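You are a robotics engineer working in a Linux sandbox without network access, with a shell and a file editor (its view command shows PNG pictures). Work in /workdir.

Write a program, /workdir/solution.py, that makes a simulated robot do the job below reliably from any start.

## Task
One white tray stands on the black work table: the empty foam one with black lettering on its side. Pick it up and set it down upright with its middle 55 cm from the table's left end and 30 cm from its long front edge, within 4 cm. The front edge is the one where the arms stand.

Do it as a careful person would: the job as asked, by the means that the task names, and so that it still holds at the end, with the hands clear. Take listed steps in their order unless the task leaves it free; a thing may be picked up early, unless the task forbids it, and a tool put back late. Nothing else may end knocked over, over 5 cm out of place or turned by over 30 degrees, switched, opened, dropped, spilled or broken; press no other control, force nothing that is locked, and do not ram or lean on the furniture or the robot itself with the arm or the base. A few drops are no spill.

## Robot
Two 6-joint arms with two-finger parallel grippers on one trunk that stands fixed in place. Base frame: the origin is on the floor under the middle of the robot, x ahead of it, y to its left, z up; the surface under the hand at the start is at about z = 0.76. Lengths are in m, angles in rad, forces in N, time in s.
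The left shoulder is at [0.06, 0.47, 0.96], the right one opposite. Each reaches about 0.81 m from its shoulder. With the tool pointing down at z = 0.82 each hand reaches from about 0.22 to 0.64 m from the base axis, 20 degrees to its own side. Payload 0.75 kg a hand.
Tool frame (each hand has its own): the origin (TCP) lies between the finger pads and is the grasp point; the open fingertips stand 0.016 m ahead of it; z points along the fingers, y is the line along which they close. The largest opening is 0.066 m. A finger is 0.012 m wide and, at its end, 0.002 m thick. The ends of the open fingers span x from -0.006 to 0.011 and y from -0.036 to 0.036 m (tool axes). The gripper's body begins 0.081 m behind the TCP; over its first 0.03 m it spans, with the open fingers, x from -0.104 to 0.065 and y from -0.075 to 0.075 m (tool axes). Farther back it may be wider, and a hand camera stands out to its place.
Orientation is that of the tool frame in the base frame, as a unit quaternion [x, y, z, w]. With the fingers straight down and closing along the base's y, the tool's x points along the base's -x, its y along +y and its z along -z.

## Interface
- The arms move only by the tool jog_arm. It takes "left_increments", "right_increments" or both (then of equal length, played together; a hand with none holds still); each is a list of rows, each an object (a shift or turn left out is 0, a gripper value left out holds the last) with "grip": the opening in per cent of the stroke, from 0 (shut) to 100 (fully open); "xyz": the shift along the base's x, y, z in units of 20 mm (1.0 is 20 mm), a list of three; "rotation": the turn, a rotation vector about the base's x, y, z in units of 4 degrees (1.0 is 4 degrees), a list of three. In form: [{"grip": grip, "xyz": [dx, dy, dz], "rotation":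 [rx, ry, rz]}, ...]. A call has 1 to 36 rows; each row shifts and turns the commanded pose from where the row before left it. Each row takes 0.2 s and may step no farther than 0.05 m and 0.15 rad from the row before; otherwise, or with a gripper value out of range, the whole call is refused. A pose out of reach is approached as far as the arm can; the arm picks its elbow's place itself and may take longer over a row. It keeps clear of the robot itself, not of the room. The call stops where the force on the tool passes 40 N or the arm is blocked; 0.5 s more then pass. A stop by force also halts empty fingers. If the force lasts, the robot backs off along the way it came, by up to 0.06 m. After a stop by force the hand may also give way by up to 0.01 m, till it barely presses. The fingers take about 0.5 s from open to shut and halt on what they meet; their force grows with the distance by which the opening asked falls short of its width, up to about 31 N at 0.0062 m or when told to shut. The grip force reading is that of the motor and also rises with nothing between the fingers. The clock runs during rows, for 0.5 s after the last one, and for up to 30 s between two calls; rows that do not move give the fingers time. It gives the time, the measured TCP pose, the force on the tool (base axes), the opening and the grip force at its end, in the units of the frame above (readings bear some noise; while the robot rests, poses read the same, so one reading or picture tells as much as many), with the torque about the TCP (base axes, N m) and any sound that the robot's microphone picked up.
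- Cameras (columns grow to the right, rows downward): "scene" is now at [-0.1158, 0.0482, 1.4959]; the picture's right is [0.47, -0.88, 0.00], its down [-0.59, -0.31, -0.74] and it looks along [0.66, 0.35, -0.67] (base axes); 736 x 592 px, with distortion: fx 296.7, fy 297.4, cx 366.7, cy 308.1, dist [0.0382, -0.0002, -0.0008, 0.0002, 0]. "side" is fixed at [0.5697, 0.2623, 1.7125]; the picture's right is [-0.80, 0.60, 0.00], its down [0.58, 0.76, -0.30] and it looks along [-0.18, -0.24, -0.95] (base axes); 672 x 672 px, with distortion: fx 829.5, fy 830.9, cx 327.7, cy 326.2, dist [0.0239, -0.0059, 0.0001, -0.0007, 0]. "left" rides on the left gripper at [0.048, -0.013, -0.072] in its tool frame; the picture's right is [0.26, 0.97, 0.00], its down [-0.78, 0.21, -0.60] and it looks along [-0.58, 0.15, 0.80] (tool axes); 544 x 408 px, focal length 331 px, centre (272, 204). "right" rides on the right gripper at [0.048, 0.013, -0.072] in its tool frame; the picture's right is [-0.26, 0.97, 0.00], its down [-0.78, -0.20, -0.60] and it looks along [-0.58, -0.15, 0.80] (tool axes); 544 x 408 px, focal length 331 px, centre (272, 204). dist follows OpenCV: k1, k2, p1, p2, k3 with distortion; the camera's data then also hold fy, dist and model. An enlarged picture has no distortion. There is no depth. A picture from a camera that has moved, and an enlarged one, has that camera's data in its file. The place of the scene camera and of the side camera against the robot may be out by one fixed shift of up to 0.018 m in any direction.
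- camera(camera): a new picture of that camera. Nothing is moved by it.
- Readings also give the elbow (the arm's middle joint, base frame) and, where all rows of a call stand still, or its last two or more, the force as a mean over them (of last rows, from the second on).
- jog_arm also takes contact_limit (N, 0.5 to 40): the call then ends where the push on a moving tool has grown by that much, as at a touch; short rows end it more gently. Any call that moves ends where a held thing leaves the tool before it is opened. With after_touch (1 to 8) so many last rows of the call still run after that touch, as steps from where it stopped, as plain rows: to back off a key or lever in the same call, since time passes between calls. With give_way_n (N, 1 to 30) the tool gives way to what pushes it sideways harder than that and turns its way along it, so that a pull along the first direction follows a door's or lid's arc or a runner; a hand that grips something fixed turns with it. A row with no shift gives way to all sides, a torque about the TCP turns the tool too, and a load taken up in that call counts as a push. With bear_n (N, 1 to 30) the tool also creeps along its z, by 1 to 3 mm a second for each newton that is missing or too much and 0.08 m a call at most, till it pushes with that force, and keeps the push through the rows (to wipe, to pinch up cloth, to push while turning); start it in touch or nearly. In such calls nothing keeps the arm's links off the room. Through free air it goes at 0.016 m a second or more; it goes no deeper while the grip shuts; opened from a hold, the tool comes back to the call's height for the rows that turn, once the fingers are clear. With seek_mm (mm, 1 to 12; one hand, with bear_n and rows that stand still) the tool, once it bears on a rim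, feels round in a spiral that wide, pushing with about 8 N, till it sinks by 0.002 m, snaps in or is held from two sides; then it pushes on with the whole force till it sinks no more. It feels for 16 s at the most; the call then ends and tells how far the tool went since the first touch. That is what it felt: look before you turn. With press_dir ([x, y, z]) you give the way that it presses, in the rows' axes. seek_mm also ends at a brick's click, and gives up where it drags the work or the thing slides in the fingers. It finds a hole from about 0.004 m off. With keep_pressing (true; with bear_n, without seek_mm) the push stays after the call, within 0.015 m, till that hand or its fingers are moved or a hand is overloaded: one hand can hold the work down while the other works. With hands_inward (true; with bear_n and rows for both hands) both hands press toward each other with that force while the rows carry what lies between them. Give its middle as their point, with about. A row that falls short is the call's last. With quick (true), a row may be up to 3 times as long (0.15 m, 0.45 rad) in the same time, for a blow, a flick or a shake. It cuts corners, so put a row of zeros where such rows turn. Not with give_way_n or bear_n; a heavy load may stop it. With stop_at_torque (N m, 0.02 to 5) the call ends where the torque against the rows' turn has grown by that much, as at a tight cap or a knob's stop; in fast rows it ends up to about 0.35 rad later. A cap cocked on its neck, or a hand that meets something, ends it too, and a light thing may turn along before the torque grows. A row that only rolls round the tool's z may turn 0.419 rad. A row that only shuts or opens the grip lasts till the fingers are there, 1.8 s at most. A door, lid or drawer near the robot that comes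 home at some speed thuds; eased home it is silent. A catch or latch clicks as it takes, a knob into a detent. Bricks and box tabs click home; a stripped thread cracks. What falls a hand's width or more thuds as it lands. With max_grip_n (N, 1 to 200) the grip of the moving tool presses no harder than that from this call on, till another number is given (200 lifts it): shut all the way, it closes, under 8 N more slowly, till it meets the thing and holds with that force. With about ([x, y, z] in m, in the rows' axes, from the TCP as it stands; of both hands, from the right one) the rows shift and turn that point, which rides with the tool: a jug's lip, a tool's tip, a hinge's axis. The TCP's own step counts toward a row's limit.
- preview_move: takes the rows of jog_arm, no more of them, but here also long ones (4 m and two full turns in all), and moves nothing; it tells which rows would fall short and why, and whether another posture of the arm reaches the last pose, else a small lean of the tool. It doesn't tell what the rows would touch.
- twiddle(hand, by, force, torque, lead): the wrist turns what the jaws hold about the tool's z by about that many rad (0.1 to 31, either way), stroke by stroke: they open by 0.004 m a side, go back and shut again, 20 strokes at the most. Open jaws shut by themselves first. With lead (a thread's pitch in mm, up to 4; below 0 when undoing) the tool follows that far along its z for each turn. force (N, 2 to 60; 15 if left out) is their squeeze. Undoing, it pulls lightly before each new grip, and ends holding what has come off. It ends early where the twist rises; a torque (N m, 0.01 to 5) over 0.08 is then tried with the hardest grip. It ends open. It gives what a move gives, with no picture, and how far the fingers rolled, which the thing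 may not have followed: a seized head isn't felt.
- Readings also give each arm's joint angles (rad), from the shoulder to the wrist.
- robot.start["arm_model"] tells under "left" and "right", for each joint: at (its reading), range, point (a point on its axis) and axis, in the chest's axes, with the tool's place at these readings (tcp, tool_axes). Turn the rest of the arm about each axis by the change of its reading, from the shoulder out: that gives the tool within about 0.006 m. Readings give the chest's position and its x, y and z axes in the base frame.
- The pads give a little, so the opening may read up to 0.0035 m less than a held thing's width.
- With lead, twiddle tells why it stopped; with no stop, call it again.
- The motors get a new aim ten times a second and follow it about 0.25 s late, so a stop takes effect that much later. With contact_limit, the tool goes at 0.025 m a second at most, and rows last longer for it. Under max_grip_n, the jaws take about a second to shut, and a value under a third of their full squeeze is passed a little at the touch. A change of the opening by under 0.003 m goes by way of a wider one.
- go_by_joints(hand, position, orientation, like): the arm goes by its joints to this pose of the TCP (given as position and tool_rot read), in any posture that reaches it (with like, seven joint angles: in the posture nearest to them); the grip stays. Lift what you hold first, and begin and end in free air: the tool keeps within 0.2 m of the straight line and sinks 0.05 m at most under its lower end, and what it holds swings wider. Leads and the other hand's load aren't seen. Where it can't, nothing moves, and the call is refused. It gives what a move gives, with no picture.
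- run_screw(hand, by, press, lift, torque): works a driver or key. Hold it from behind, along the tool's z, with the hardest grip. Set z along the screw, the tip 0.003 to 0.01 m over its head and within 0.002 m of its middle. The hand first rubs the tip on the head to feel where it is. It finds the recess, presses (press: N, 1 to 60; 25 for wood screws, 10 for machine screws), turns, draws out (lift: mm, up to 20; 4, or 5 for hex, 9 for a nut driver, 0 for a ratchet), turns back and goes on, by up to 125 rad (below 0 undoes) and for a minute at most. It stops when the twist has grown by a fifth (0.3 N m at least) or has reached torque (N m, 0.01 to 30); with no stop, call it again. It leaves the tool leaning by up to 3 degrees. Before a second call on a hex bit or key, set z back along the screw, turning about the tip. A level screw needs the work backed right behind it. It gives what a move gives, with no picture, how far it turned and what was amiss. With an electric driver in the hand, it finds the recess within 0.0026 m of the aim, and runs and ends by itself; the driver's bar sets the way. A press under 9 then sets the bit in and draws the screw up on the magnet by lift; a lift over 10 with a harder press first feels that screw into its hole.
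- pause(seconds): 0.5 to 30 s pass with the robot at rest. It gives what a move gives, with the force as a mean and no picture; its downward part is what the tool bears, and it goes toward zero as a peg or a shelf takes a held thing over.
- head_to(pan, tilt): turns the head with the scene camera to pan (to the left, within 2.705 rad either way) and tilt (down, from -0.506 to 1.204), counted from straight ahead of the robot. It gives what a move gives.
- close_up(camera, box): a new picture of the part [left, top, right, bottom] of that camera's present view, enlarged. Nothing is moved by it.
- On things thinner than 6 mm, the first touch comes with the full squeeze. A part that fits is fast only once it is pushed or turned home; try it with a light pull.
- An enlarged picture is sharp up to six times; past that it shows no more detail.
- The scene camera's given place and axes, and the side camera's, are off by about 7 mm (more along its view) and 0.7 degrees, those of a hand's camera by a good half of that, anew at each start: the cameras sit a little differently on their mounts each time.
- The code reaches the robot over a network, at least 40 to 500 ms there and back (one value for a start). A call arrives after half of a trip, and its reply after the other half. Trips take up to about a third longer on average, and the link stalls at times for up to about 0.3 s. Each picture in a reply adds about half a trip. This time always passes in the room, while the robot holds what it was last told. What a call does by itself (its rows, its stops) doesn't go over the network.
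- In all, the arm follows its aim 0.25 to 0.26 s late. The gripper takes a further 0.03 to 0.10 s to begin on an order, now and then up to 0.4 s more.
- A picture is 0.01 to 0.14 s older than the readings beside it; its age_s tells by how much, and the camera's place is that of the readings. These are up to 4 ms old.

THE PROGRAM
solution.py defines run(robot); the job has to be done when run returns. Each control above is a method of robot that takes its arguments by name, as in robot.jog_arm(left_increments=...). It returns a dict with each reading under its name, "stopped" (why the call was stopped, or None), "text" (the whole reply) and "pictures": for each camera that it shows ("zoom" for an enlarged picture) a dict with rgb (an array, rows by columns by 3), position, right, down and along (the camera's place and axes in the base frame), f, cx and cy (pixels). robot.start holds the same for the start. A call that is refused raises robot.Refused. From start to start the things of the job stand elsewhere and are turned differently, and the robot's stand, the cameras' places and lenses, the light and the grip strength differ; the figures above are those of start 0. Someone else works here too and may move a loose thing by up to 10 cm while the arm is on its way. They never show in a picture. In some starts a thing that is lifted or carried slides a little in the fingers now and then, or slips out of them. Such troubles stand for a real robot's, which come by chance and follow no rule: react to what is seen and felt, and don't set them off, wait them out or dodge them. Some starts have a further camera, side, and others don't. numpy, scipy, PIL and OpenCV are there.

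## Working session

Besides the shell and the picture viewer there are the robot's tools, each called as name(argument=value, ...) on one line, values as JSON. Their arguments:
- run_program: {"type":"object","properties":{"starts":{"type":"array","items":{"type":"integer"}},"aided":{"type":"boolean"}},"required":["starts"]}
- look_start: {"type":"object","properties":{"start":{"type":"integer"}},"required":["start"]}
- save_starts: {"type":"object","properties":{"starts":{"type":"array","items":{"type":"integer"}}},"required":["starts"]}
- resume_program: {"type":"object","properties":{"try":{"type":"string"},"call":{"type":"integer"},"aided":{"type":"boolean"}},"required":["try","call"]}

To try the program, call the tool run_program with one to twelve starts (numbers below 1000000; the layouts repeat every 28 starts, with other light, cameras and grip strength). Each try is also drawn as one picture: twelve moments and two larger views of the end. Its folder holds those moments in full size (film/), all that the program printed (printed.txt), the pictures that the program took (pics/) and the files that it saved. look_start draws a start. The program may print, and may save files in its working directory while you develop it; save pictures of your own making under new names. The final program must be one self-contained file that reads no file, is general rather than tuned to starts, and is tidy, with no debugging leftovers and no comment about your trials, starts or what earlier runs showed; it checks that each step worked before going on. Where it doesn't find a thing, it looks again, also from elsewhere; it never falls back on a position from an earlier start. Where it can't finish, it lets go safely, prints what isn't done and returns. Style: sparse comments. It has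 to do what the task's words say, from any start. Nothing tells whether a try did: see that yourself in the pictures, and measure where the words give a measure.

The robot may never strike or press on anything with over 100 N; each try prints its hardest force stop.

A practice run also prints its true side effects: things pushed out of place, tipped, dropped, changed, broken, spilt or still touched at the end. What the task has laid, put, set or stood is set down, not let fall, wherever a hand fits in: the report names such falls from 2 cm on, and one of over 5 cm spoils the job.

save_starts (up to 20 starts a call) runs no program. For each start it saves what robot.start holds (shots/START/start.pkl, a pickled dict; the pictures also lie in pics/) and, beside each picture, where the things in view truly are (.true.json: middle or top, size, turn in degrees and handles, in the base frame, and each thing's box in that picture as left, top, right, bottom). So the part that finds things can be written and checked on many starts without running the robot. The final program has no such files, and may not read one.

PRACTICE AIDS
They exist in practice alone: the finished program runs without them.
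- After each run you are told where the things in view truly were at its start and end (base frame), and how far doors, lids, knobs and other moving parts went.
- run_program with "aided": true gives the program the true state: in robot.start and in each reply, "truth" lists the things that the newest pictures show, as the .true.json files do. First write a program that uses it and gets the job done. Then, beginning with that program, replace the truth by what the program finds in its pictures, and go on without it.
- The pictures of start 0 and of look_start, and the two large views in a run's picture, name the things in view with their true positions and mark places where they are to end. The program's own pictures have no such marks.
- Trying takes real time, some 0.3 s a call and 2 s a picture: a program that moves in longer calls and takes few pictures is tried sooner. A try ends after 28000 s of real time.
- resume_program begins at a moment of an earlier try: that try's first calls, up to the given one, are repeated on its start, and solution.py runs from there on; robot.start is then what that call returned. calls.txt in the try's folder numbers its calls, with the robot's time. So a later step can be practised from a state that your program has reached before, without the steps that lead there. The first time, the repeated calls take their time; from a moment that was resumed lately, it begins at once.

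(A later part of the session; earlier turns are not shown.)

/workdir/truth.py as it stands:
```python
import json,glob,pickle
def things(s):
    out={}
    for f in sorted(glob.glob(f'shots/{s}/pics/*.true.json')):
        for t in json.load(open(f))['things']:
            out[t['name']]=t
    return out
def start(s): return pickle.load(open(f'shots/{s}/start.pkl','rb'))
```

View /workdir/pics/m0.jpg

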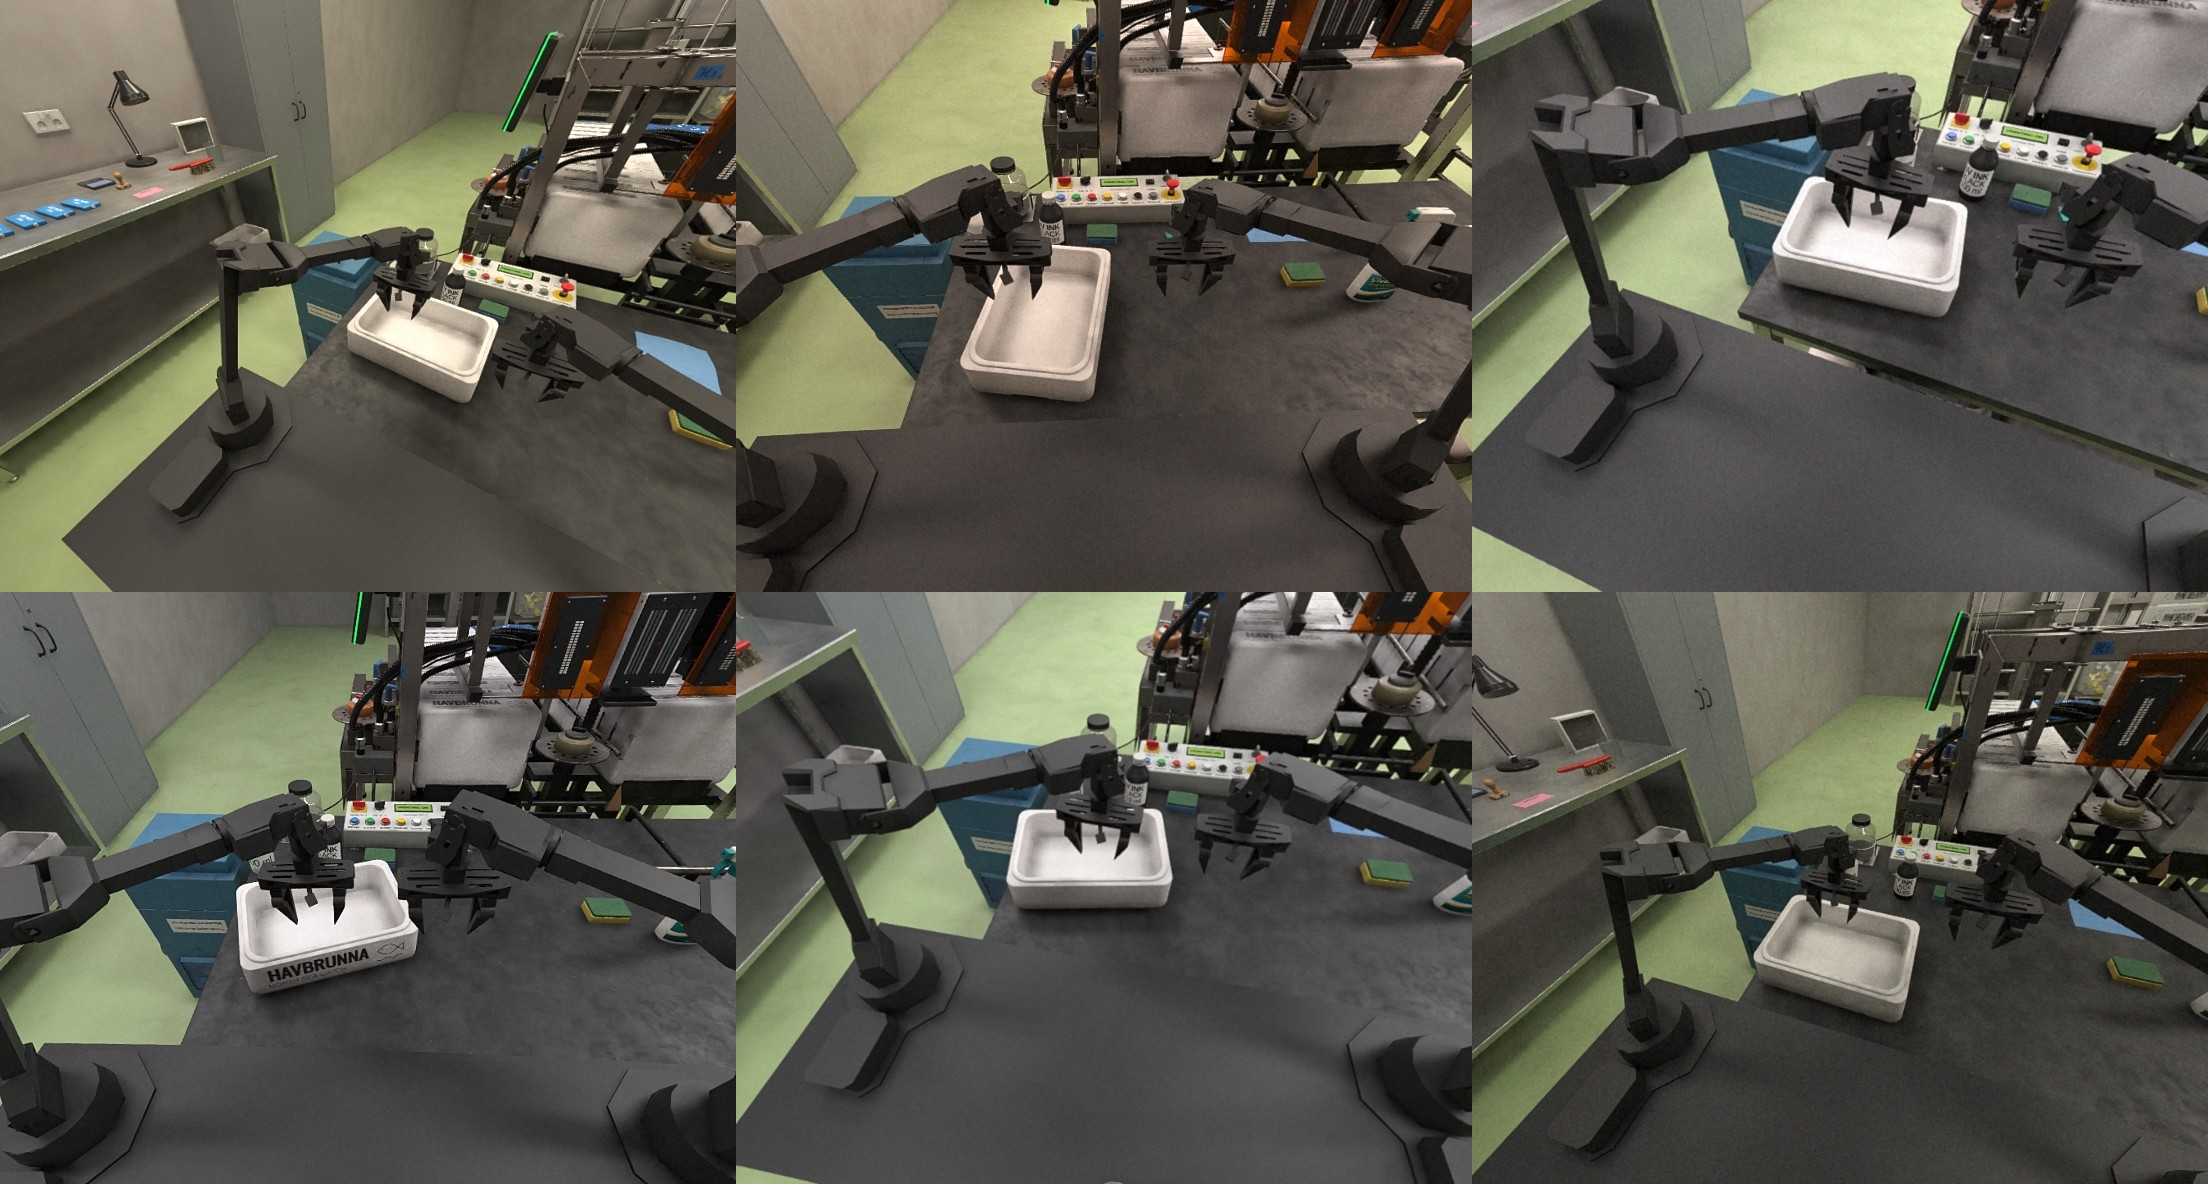

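View /workdir/pics/m6.jpg

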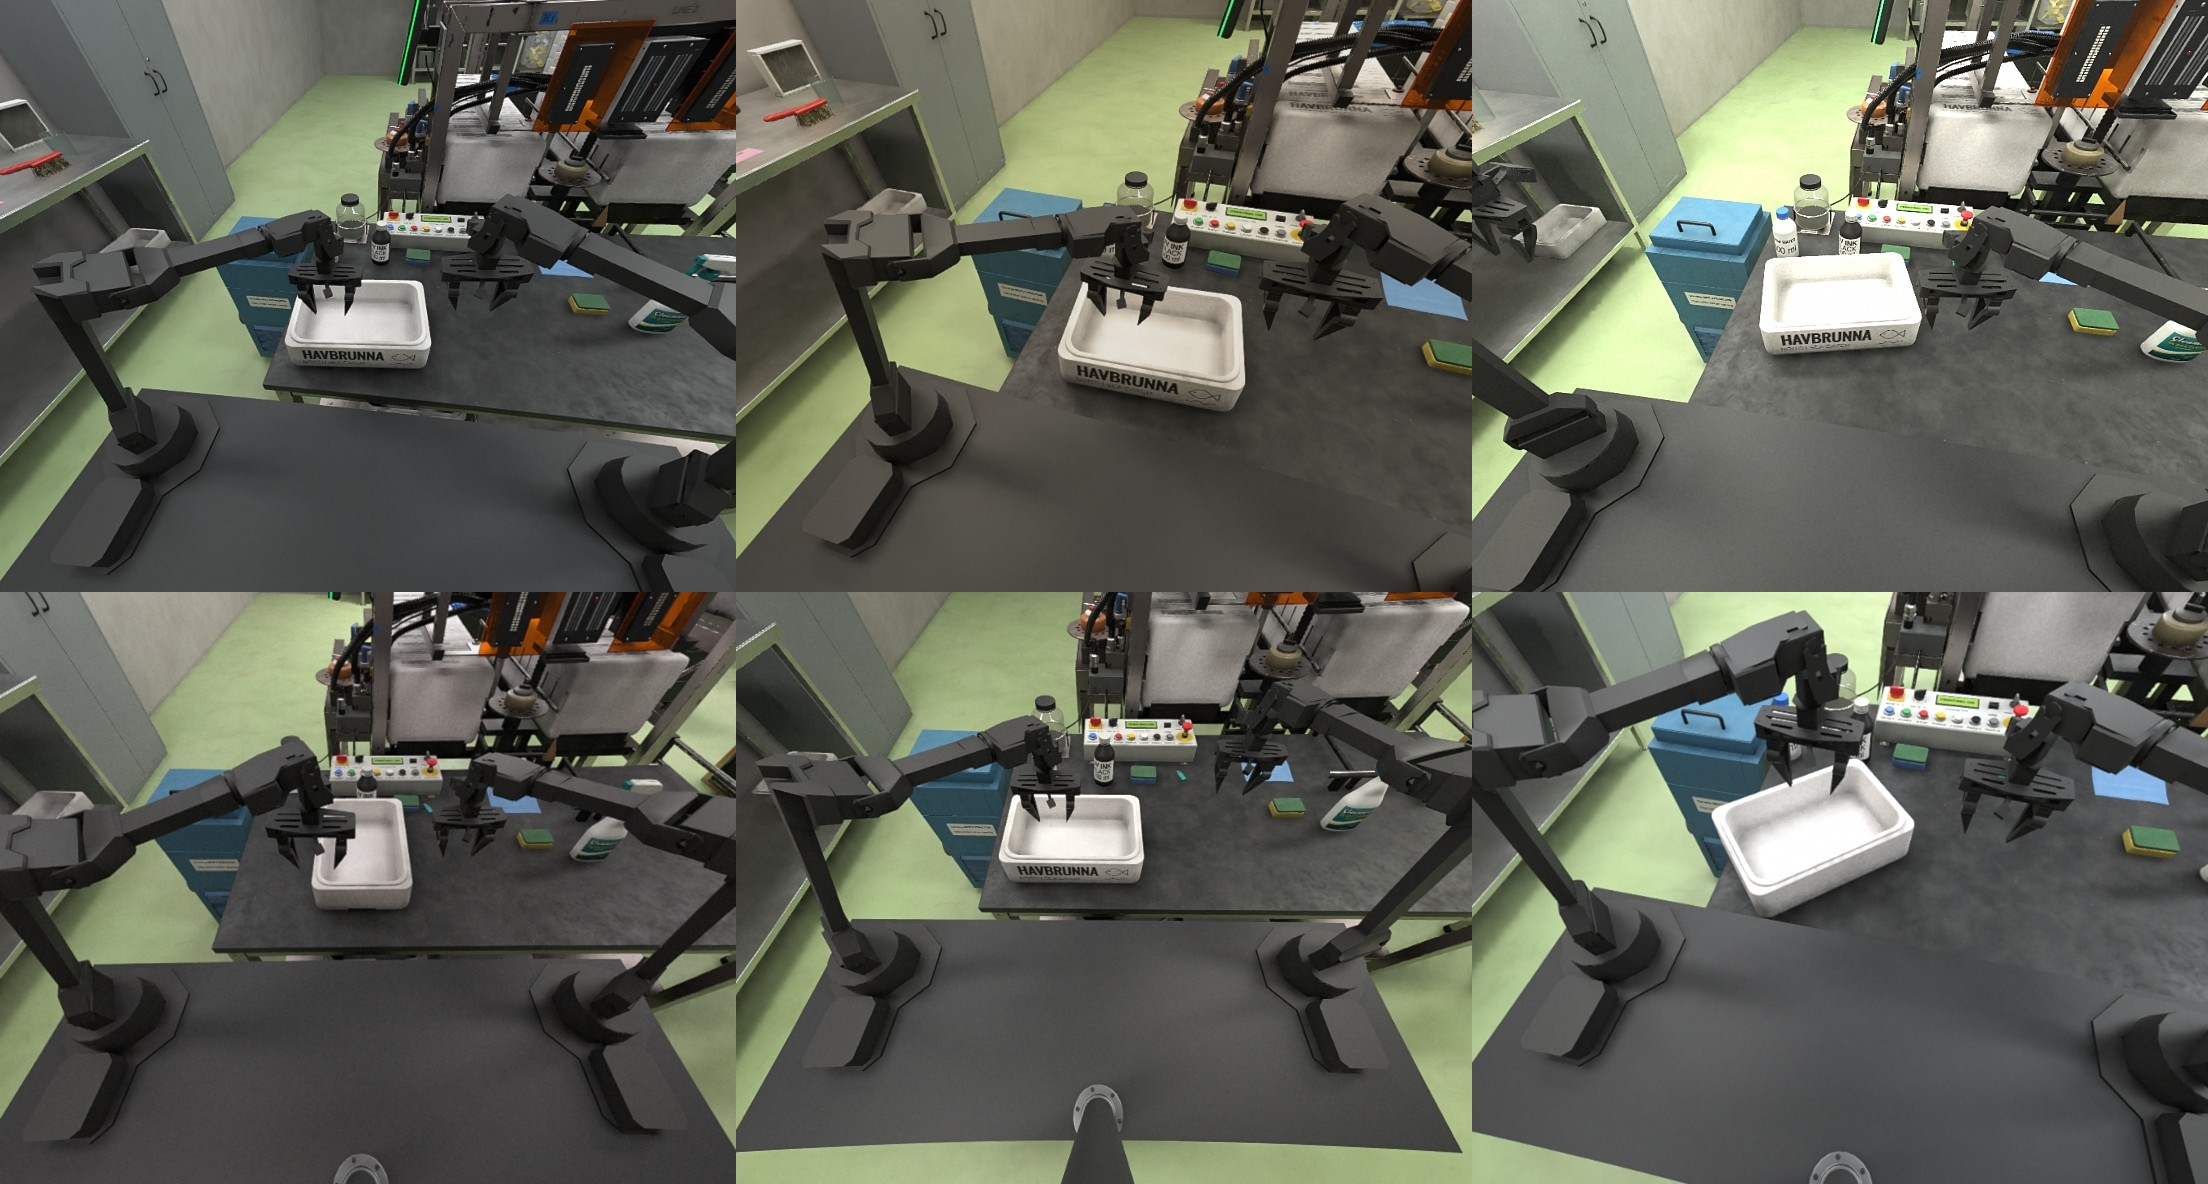

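```bash
cd /workdir; python3 -c "
from PIL import Image
im=Image.new('RGB',(448*4,448*3))
for i in range(12):
    im.paste(Image.open(f'shots/{i}/pics/000_side.png').resize((448,448)),(448*(i%4),448*(i//4)))
im.save(f'pics/s0.jpg',quality=90)
from truth import *
for s in range(12):
    p=start(s)['pictures']['side']; print(s,p['position'],p['along'],p['f'],p['rgb'].shape)
"
```

```text
0 [0.5697 0.2623 1.7125] [-0.1842 -0.2427 -0.9525] 829.5 (672, 672, 3)
1 [ 0.3208 -0.1471  1.6626] [ 0.0904  0.1732 -0.9807] 819.1 (672, 672, 3)
2 [0.5873 0.1943 1.7012] [-0.2332 -0.194  -0.9529] 752.0 (672, 672, 3)
3 [0.5319 0.0393 1.7368] [-0.0492  0.0024 -0.9988] 758.3 (672, 672, 3)
4 [0.6908 0.3116 1.6766] [-0.3726 -0.2717 -0.8873] 756.2 (672, 672, 3)
5 [ 0.228  -0.1675  1.6379] [ 0.158   0.2216 -0.9622] 744.9 (672, 672, 3)
6 [0.1935 0.0645 1.6647] [ 0.3063 -0.084  -0.9482] 787.0 (672, 672, 3)
7 [0.506  0.0448 1.6609] [-0.2052 -0.0265 -0.9784] 811.3 (672, 672, 3)
8 [0.7117 0.1062 1.8341] [-0.2782  0.0785 -0.9573] 506.7 (672, 672, 3)
9 [ 0.3937 -0.1051  1.6605] [ 0.107   0.0945 -0.9897] 820.0 (672, 672, 3)
10 [ 0.156  -0.1811  2.0139] [ 0.2341  0.1242 -0.9643] 916.0 (672, 672, 3)
11 [ 0.6785 -0.2582  2.0257] [-0.2805  0.2198 -0.9344] 916.0 (672, 672, 3)
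```

View /workdir/pics/s0.jpg

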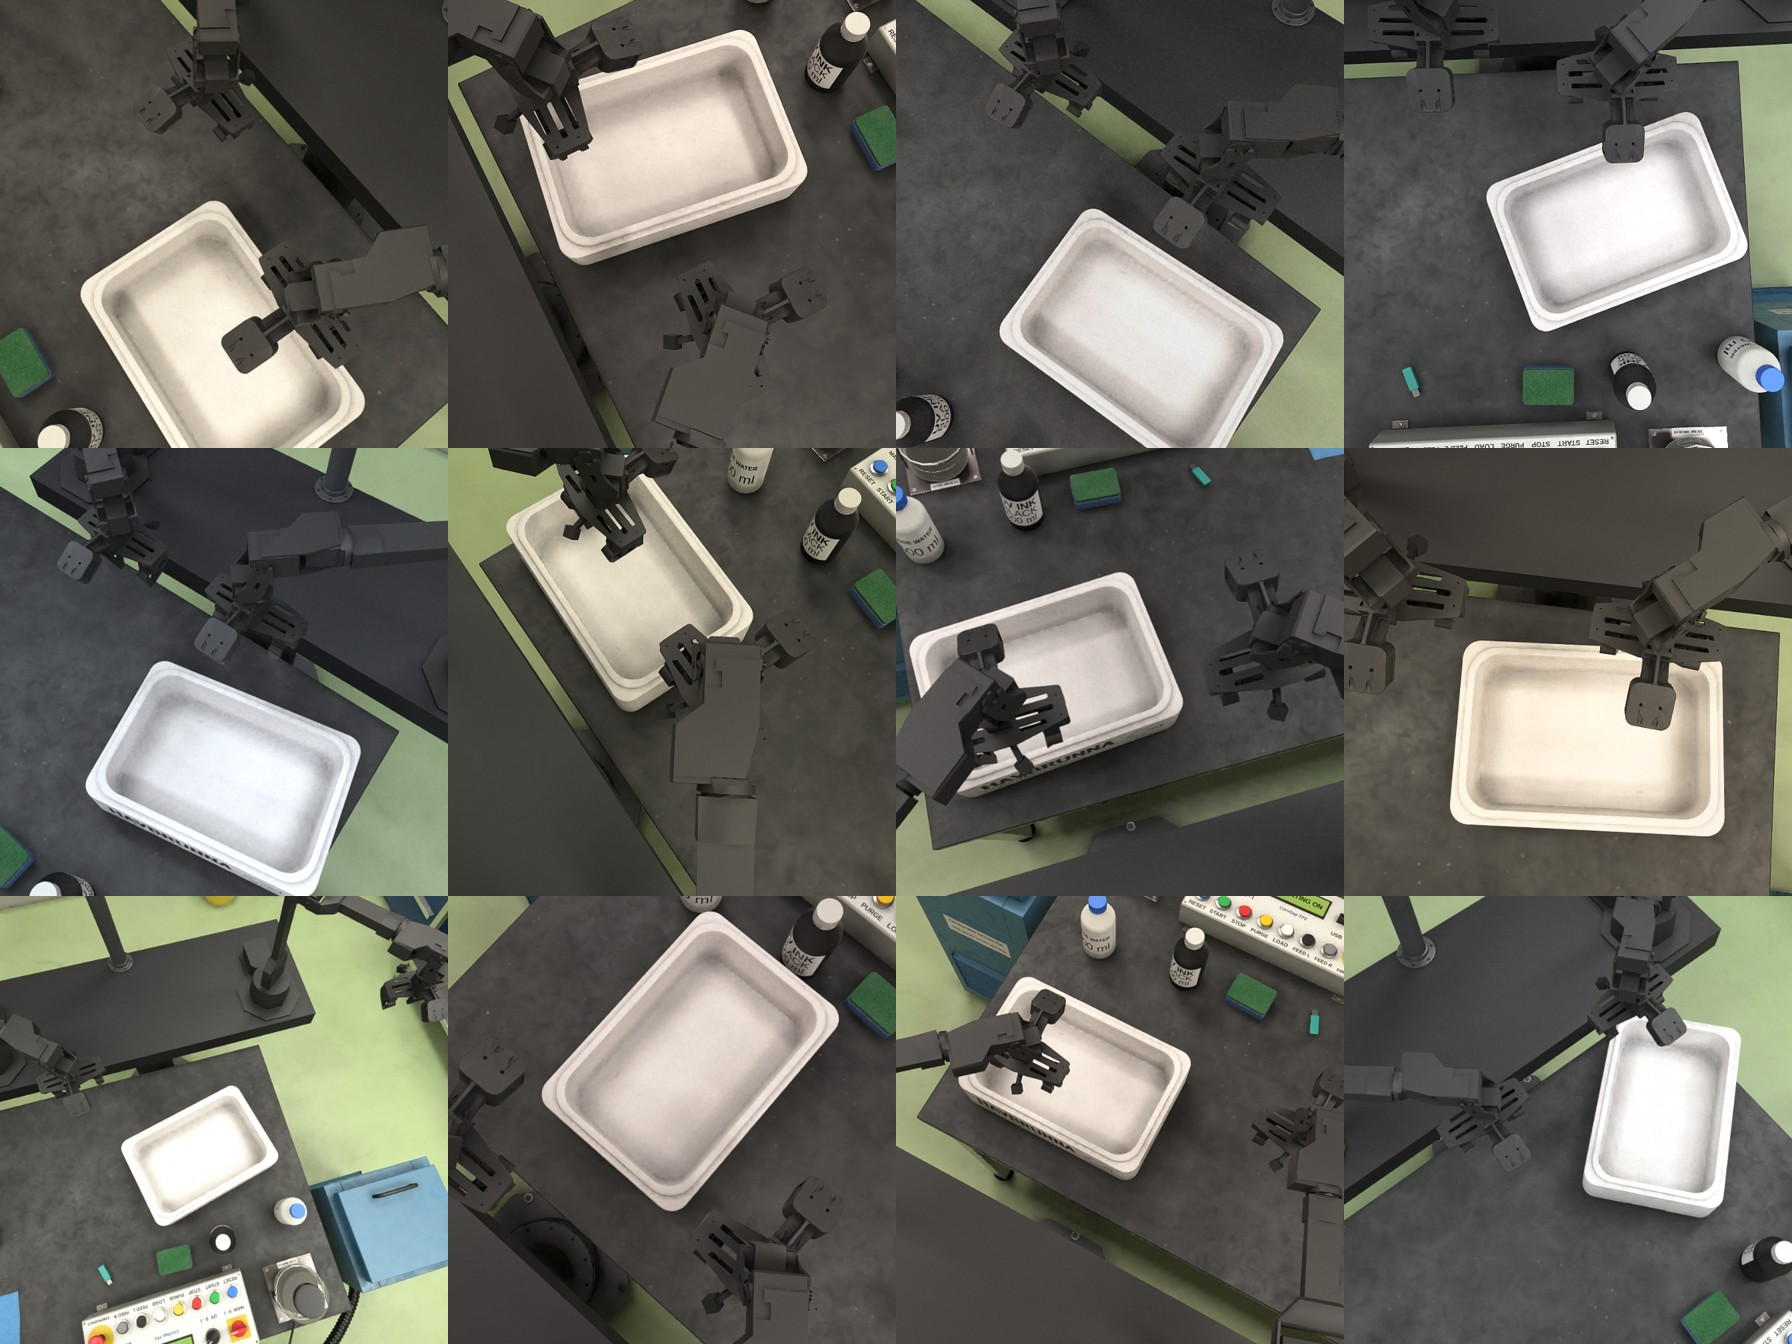

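look_start(start=9)

```text
clock: 0.0
left_position: [0.2788, 0.0811, 1.0578]
left_tool_rot: [0.0, 1.0, 0.005, -0.003]
left_force: [0.0, -0.3, -0.2]
left_moment: [-0.03, -0.01, -0.01]
left_grip_width: 0.066
left_finger_force: 0.1
left_joint angles: [1.058, 0.318, 0.0, 1.148, 0.0, 1.686, 1.058]
left_elbow: [0.134, 0.3389, 1.2261]
right_position: [0.3858, -0.2324, 0.9846]
right_tool_rot: [-0.001, 1.0, -0.005, -0.004]
right_force: [-0.1, -0.6, -0.4]
right_moment: [0.05, -0.02, 0.01]
right_grip_width: 0.066
right_finger_force: 0.2
right_joint angles: [0.63, 0.18, 0.0, 1.593, -0.002, 1.382, 0.628]
right_elbow: [0.151, -0.4038, 1.2449]
chest position: [0.0002, 0.0001, 0.9599]
chest axes: [[1.0, 0.0, 0.0], [0.0, 1.0, 0.0], [0.0, 0.0, 1.0]]
head pan, tilt: [-0.017, 0.946]
pictures: runs/003_start9/pics/000_scene.png, runs/003_start9/pics/000_right.png, runs/003_start9/pics/000_left.png, runs/003_start9/pics/000_side.png
```

```bash
cd /workdir; cat > solution.py <<'E'
import numpy as np, pickle
from scipy.spatial.transform import Rotation as Rot
LOG=[]
def down(yaw):
    return Rot.from_euler('z',yaw)*Rot.from_quat([0,1,0,0])
def run(robot):
    st=robot.start
    cmd={h:[np.array(st[h+'_position']),Rot.from_quat(st[h+'_tool_rot'])] for h in('left','right')}
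    def log(tag,r):
        LOG.append((tag,r)); print('==',tag,list(r['pictures'])); print(r['text']); print(r.get('truth')and[t for t in r['truth'] if t['name']=='white tray'])
        return r
    def move(h,p,R=None,grip=None,step=0.03,**k):
        p=np.array(p,float); R=R or cmd[h][1]
        d=p-cmd[h][0]; w=(R*cmd[h][1].inv()).as_rotvec()
        n=int(max(1,np.ceil(np.linalg.norm(d)/step),np.ceil(np.linalg.norm(w)/0.12)))
        row={'xyz':list(d/n/0.02),'rotation':list(np.degrees(w)/n/4)}
        if grip is not None: row['grip']=grip
        r=robot.jog_arm(**{h+'_increments':[row]*n},**k)
        cmd[h]=[p,R]
        return log(f'move {h} {p}',r)
    move('right',[0.35,-0.4,1.05])
    move('left',[0.35,0.62,1.08])
    log('head',robot.head_to(pan=0.15,tilt=0.85))
    log('cam',robot.camera(camera='scene'))
    log('zoom',robot.close_up(camera='scene',box=[230,200,430,360]))
    log('zoom',robot.close_up(camera='side',box=[100,280,400,580]))
    log('cam',robot.camera(camera='side'))
    move('left',[0.28,0.42,1.1],down(-np.pi/2))
    log('cam',robot.camera(camera='left'))
    move('left',[0.41,0.21,0.95],down(np.radians(-93)))
    log('cam',robot.camera(camera='left'))
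    move('left',[0.412,0.21,0.91])
    move('left',[0.412,0.21,0.845],step=0.01)
    log('cam',robot.camera(camera='left'))
    move('left',[0.412,0.21,0.845],grip=0)
    log('cam',robot.camera(camera='left'))
    move('left',[0.412,0.21,0.865],step=0.005)
    log('cam',robot.camera(camera='scene'))
    move('left',[0.412,0.21,0.895],step=0.005)
    log('cam',robot.camera(camera='scene'))
    log('pause',robot.pause(seconds=3))
    log('cam',robot.camera(camera='scene'))
    move('left',[0.375,0.0,0.895],step=0.015)
    log('cam',robot.camera(camera='scene'))
    move('left',[0.375,0.0,0.845],step=0.005)
    log('cam',robot.camera(camera='scene'))
    move('left',[0.375,0.0,0.845],grip=100)
    move('left',[0.375,0.0,0.95])
    log('cam',robot.camera(camera='scene'))
    pickle.dump(LOG,open('log.pkl','wb'))
E
```

```text
(no output)
```

run_program(starts=[0], aided=true)

```text
start 0: the program ran to its end; ended at 36 s after 29 calls; force stops 0; side effects: none; picture: runs/004_start0/film.png
truly, at the start (base frame, m): white tray middle [0.537, 0.204, 0.815], turned 87.0 degrees; work table top [0.55, -0.4, 0.76], turned -90.0 degrees; lid middle [0.79, 0.172, 0.923], turned -110.0 degrees; ink bottle middle [0.79, 0.172, 0.844], turned -110.0 degrees; rinse water bottle middle [0.77, 0.382, 0.844], turned -90.0 degrees
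truly, at the end (base frame, m): white tray middle [0.5, -0.009, 0.815], turned 85.0 degrees; work table top [0.55, -0.4, 0.76], turned -90.0 degrees; spray bottle middle [0.53, -0.647, 0.895], turned -90.0 degrees; sponge middle [0.6, -0.5, 0.776]; lid middle [0.79, 0.172, 0.923], turned -110.0 degrees
name': 'white tray', 'centre': [0.5, -0.009, 0.815], 'size': [0.4, 0.275, 0.11], 'yaw': 85.0, 'tilt': 0, 'foot_top_z': [0.76, 0.87]}]
== cam ['scene']
taken
[{'name': 'white tray', 'centre': [0.5, -0.009, 0.815], 'size': [0.4, 0.275, 0.11], 'yaw': 85.0, 'tilt': 0, 'foot_top_z': [0.76, 0.87]}]
== move left [0.375 0.    0.845] []
clock: 34.7
left_position: [0.3748, 0.002, 0.85]
left_tool_rot: [0.724, 0.69, -0.009, -0.002]
left_force: [4.5, -7.4, 5.1]
left_mean force: [5.62, -7.8, 6.09]
left_moment: [0.24, 0.0, -0.01]
left_grip_width: 0.0661
left_finger_force: 0.1
left_joint angles: [0.972, 0.881, 0.0, 0.874, 0.019, 1.388, -0.651]
left_elbow: [0.2121, 0.2472, 1.1051]
right_position: [0.351, -0.3988, 1.0554]
right_tool_rot: [-0.001, 1.0, 0.002, -0.009]
right_force: [3.5, 0.8, -0.4]
right_mean force: [2.47, 0.88, -0.08]
right_moment: [-0.04, -0.07, -0.06]
right_grip_width: 0.0661
right_finger_force: 0.1
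right_joint angles: [0.234, -0.187, 0.0, 1.792, 0.01, 1.552, 0.23]
right_elbow: [0.0631, -0.469, 1.2659]
left joints allow a turn about the tool's z of: [2.269, -3.665]
chest position: [0.0, 0.0002, 0.9602]
chest axes: [[1.0, 0.0, 0.0], [0.0, 1.0, 0.0], [0.0, 0.0, 1.0]]
head pan, tilt: [0.152, 0.852]
[{'name': 'white tray', 'centre': [0.5, -0.009, 0.815], 'size': [0.4, 0.275, 0.11], 'yaw': 85.0, 'tilt': 0, 'foot_top_z': [0.76, 0.87]}]
== move left [0.375 0.    0.95 ] []
clock: 36.1
left_position: [0.375, 0.0025, 0.9436]
left_tool_rot: [0.724, 0.69, -0.008, -0.012]
left_force: [-14.4, 22.2, -7.4]
left_moment: [-0.14, -0.23, -0.03]
left_grip_width: 0.0661
left_finger_force: 0.2
left_joint angles: [0.972, 0.89, 0.0, 0.543, 0.019, 1.728, -0.646]
left_elbow: [0.2131, 0.2462, 1.102]
right_position: [0.351, -0.3988, 1.0555]
right_tool_rot: [-0.001, 1.0, 0.002, -0.009]
right_force: [2.9, 1.2, -0.9]
right_moment: [-0.02, -0.04, -0.02]
right_grip_width: 0.0661
right_finger_force: 0.1
right_joint angles: [0.234, -0.187, 0.0, 1.792, 0.01, 1.552, 0.23]
right_elbow: [0.0631, -0.469, 1.2659]
left joints allow a turn about the tool's z of: [2.269, -3.665]
chest position: [0.0, 0.0002, 0.9602]
chest axes: [[1.0, 0.0, 0.0], [0.0, 1.0, 0.0], [0.0, 0.0, 1.0]]
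head pan, tilt: [0.152, 0.852]
[{'name': 'white tray', 'centre': [0.5, -0.009, 0.815], 'size': [0.4, 0.275, 0.11], 'yaw': 85.0, 'tilt': 0, 'foot_top_z': [0.76, 0.87]}]
== cam ['scene']
taken
[{'name': 'white tray', 'centre': [0.5, -0.009, 0.815], 'size': [0.4, 0.275, 0.11], 'yaw': 85.0, 'tilt': 0, 'foot_top_z': [0.76, 0.87]}]
```

View /workdir/runs/004_start0/film.png

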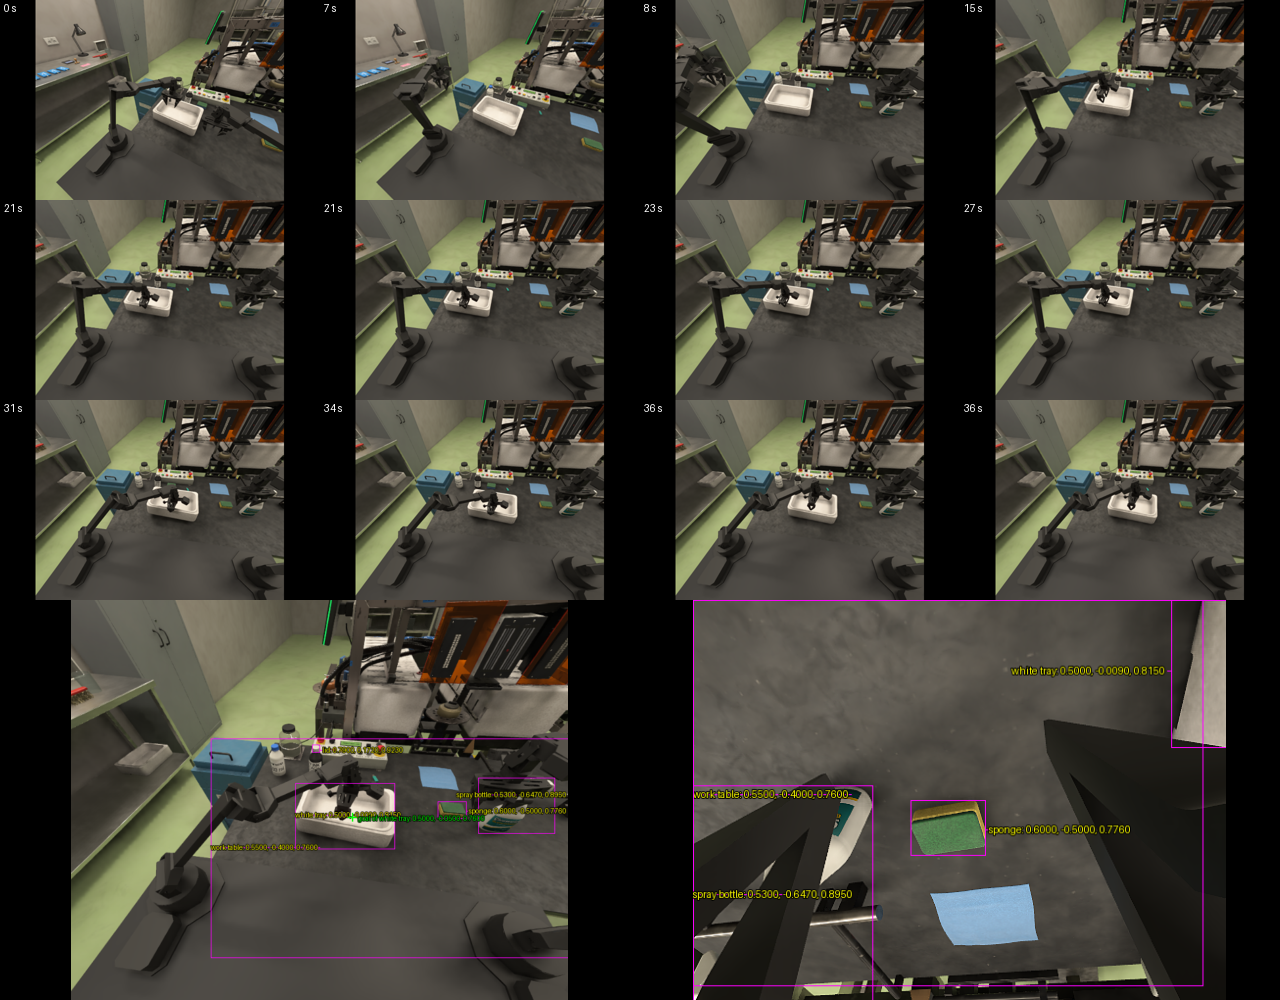

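```bash
cd /workdir/runs/004_start0; ls . pics film; grep -E "^==|^left_(pos|tool|force|grip|finger|mom)|white tray|clock" printed.txt | sed "s/'name': 'white tray', //; s/'size': \[0.4, 0.275, 0.11\], //" | awk '/^== (cam|zoom)/{skip=1;next} /^==/{skip=0; printf "\n"} !skip{printf "%s ", $0}' | sed 's/left_//g'
```

```text
.:
calls.txt
film
film.png
log.pkl
pics
printed.txt
solution.py

film:
00_0s.png
01_7s.png
02_8s.png
03_15s.png
04_21s.png
05_21s.png
06_23s.png
07_27s.png
08_31s.png
09_34s.png
10_36s.png
11_36s.png

pics:
000_left.json
000_left.png
000_right.json
000_right.png
000_scene.json
000_scene.png
000_side.json
000_side.png
005_scene.json
005_scene.png
006_zoom.json
006_zoom.png
007_zoom.json
007_zoom.png
008_side.json
008_side.png
010_left.json
010_left.png
013_left.json
013_left.png
016_left.json
016_left.png
018_left.json
018_left.png
021_scene.json
021_scene.png
023_scene.json
023_scene.png
025_scene.json
025_scene.png
027_scene.json
027_scene.png
029_scene.json
029_scene.png
032_scene.json
032_scene.png

== move right [ 0.35 -0.4   1.05] [] clock: 3.2 position: [0.4324, 0.2438, 0.9934] tool_rot: [0.0, 1.0, 0.003, -0.006] force: [-1.5, 1.3, -1.6] moment: [-0.1, -0.26, 0.0] grip_width: 0.0661 finger_force: 0.0 [{'centre': [0.537, 0.204, 0.815], 'yaw': 87.0, 'tilt': 0, 'foot_top_z': [0.76, 0.87]}] 
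== move left [0.35 0.62 1.08] [] clock: 6.6 position: [0.349, 0.6178, 1.0828] tool_rot: [0.001, 1.0, -0.004, -0.004] force: [-11.4, -6.2, -9.7] moment: [0.22, -0.25, 0.03] grip_width: 0.0661 finger_force: 0.0 [{'centre': [0.537, 0.204, 0.815], 'yaw': 87.0, 'tilt': 0, 'foot_top_z': [0.76, 0.87]}] 
== head [] clock: 7.9 position: [0.3493, 0.6186, 1.0834] tool_rot: [0.0, 1.0, -0.004, -0.004] force: [-11.7, -6.4, -10.3] moment: [0.26, -0.21, 0.04] grip_width: 0.0661 finger_force: 0.1 [{'centre': [0.537, 0.204, 0.815], 'yaw': 87.0, 'tilt': 0, 'foot_top_z': [0.76, 0.87]}] 
== move left [0.28 0.42 1.1 ] [] clock: 11.9 position: [0.286, 0.4204, 1.1038] tool_rot: [0.703, 0.711, -0.014, -0.005] force: [12.0, -1.9, 6.6] moment: [0.0, -0.33, 0.06] grip_width: 0.0661 finger_force: 0.1 [{'centre': [0.537, 0.204, 0.815], 'yaw': 87.0, 'tilt': 0, 'foot_top_z': [0.76, 0.87]}] 
== move left [0.41 0.21 0.95] [] clock: 14.8 position: [0.4073, 0.2143, 0.9531] tool_rot: [0.724, 0.69, -0.012, -0.009] force: [-13.3, 11.3, -2.6] moment: [0.16, 0.27, -0.03] grip_width: 0.0661 finger_force: 0.1 [{'centre': [0.537, 0.204, 0.815], 'yaw': 87.0, 'tilt': 0, 'foot_top_z': [0.76, 0.87]}] 
== move left [0.412 0.21  0.91 ] [] clock: 15.9 position: [0.4124, 0.2109, 0.9195] tool_rot: [0.725, 0.689, -0.01, 0.0] force: [3.7, -2.1, 6.8] moment: [0.17, 0.18, 0.01] grip_width: 0.0661 finger_force: 0.1 [{'centre': [0.537, 0.204, 0.815], 'yaw': 87.0, 'tilt': 0, 'foot_top_z': [0.76, 0.87]}] 
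== move left [0.412 0.21  0.845] [] clock: 17.9 position: [0.4132, 0.2103, 0.853] tool_rot: [0.726, 0.688, -0.009, 0.0] force: [4.0, -2.1, 6.6] moment: [0.25, 0.21, -0.04] grip_width: 0.0661 finger_force: 0.1 [{'centre': [0.537, 0.204, 0.815], 'yaw': 87.0, 'tilt': 0, 'foot_top_z': [0.76, 0.87]}] 
== move left [0.412 0.21  0.845] [] clock: 19.2 position: [0.4127, 0.2099, 0.8517] tool_rot: [0.727, 0.686, -0.011, 0.0] force: [-2.5, 1.2, 4.9] moment: [-0.25, -0.16, 0.06] grip_width: 0.0227 finger_force: 30.6 [{'centre': [0.537, 0.204, 0.815], 'yaw': 87.0, 'tilt': 0, 'foot_top_z': [0.76, 0.87]}] 
== move left [0.412 0.21  0.865] [] clock: 21.0 position: [0.4079, 0.2136, 0.8553] tool_rot: [0.725, 0.688, -0.014, -0.018] force: [-3.9, 2.7, -7.6] moment: [-0.47, -0.54, 0.08] grip_width: 0.022 finger_force: 31.0 [{'centre': [0.531, 0.206, 0.817], 'yaw': 86.0, 'tilt': 1, 'foot_top_z': [0.76, 0.874]}] 
== move left [0.412 0.21  0.895] [] clock: 23.1 position: [0.4059, 0.215, 0.8792] tool_rot: [0.726, 0.688, -0.015, -0.026] force: [-1.7, 0.8, -9.6] moment: [-0.22, -0.13, -0.03] grip_width: 0.0217 finger_force: 30.7 [{'centre': [0.528, 0.206, 0.838], 'yaw': 86.0, 'tilt': 2, 'foot_top_z': [0.777, 0.898]}] 
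== pause [] clock: 26.9 position: [0.4068, 0.2142, 0.8813] tool_rot: [0.725, 0.688, -0.015, -0.024] force: [0.4, 1.0, -8.9] moment: [-0.15, -0.14, 0.0] grip_width: 0.0217 finger_force: 31.2 [{'centre': [0.529, 0.205, 0.84], 'yaw': 86.0, 'tilt': 2, 'foot_top_z': [0.779, 0.901]}] 
== move left [0.375 0.    0.895] [] clock: 30.6 position: [0.3731, 0.0047, 0.8935] tool_rot: [0.725, 0.688, -0.01, -0.01] force: [-18.6, 26.2, -4.4] moment: [-0.26, 0.08, -0.01] grip_width: 0.0217 finger_force: 31.0 [{'centre': [0.496, -0.006, 0.853], 'yaw': 85.0, 'tilt': 2, 'foot_top_z': [0.793, 0.914]}] 
== move left [0.375 0.    0.845] [] clock: 33.5 position: [0.3754, 0.0014, 0.8521] tool_rot: [0.724, 0.69, -0.009, -0.001] force: [5.9, -9.2, 7.8] moment: [0.21, -0.18, 0.12] grip_width: 0.0213 finger_force: 31.1 [{'centre': [0.5, -0.009, 0.815], 'yaw': 85.0, 'tilt': 0, 'foot_top_z': [0.76, 0.87]}] 
== move left [0.375 0.    0.845] [] clock: 34.7 position: [0.3748, 0.002, 0.85] tool_rot: [0.724, 0.69, -0.009, -0.002] force: [4.5, -7.4, 5.1] moment: [0.24, 0.0, -0.01] grip_width: 0.0661 finger_force: 0.1 [{'centre': [0.5, -0.009, 0.815], 'yaw': 85.0, 'tilt': 0, 'foot_top_z': [0.76, 0.87]}] 
== move left [0.375 0.    0.95 ] [] clock: 36.1 position: [0.375, 0.0025, 0.9436] tool_rot: [0.724, 0.69, -0.008, -0.012] force: [-14.4, 22.2, -7.4] moment: [-0.14, -0.23, -0.03] grip_width: 0.0661 finger_force: 0.2 [{'centre': [0.5, -0.009, 0.815], 'yaw': 85.0, 'tilt': 0, 'foot_top_z': [0.76, 0.87]}] 
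```

```bash
cd /workdir; cat > mont.py <<'E'
import sys
from PIL import Image, ImageDraw
def mont(files,out,cols=3,w=600):
    ims=[Image.open(f).convert('RGB') if isinstance(f,str) else Image.fromarray(f) for f in files]
    ims=[i.resize((w,int(i.height*w/i.width)),Image.LANCZOS) for i in ims]
    h=max(i.height for i in ims); rows=(len(ims)+cols-1)//cols
    m=Image.new('RGB',(w*cols,h*rows))
    for k,i in enumerate(ims):
        if isinstance(files[k],str): ImageDraw.Draw(i).text((3,3),files[k][-40:],fill=(255,255,0))
        m.paste(i,(w*(k%cols),h*(k//cols)))
    m.save(out,quality=90)
if __name__=='__main__':
    mont(sys.argv[4:],sys.argv[1],int(sys.argv[2]),int(sys.argv[3]))
E
P=runs/004_start0/pics; python3 mont.py pics/a.jpg 3 600 $P/005_scene.png $P/006_zoom.png $P/007_zoom.png $P/010_left.png $P/013_left.png $P/016_left.png; cat $P/006_zoom.json; echo; cat $P/005_scene.json; python3 -c "
from PIL import Image; print(Image.open('$P/006_zoom.png').size,Image.open('$P/007_zoom.png').size)"; cat runs/004_start0/calls.txt | cut -c1-100 | head -12
```

```text
{"position": [-0.1127, 0.0143, 1.4841], "right": [0.1507, -0.9886, 0.0], "down": [-0.7436, -0.1133, -0.659], "along": [0.6515, 0.0993, -0.7521], "f": 1099.1, "cx": 502.1, "cy": 397.0, "age_s": 0.042}
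{"position": [-0.1127, 0.0143, 1.4841], "right": [0.1507, -0.9886, 0.0], "down": [-0.7435, -0.1134, -0.659], "along": [0.6515, 0.0993, -0.7521], "f": 296.7, "cx": 366.7, "cy": 308.1, "fy": 297.4, "dist": [0.0382, -0.0002, -0.0008, 0.0002, 0], "model": "radial", "age_s": 0.035}(736, 589) (672, 672)
1 3.2 s jog_arm
2 6.6 s jog_arm
3 7.9 s head_to
4 8.0 s camera
5 8.2 s close_up
6 8.3 s close_up
7 8.5 s camera
8 11.9 s jog_arm
9 12.0 s camera
10 14.8 s jog_arm
11 14.9 s camera
12 15.9 s jog_arm
```

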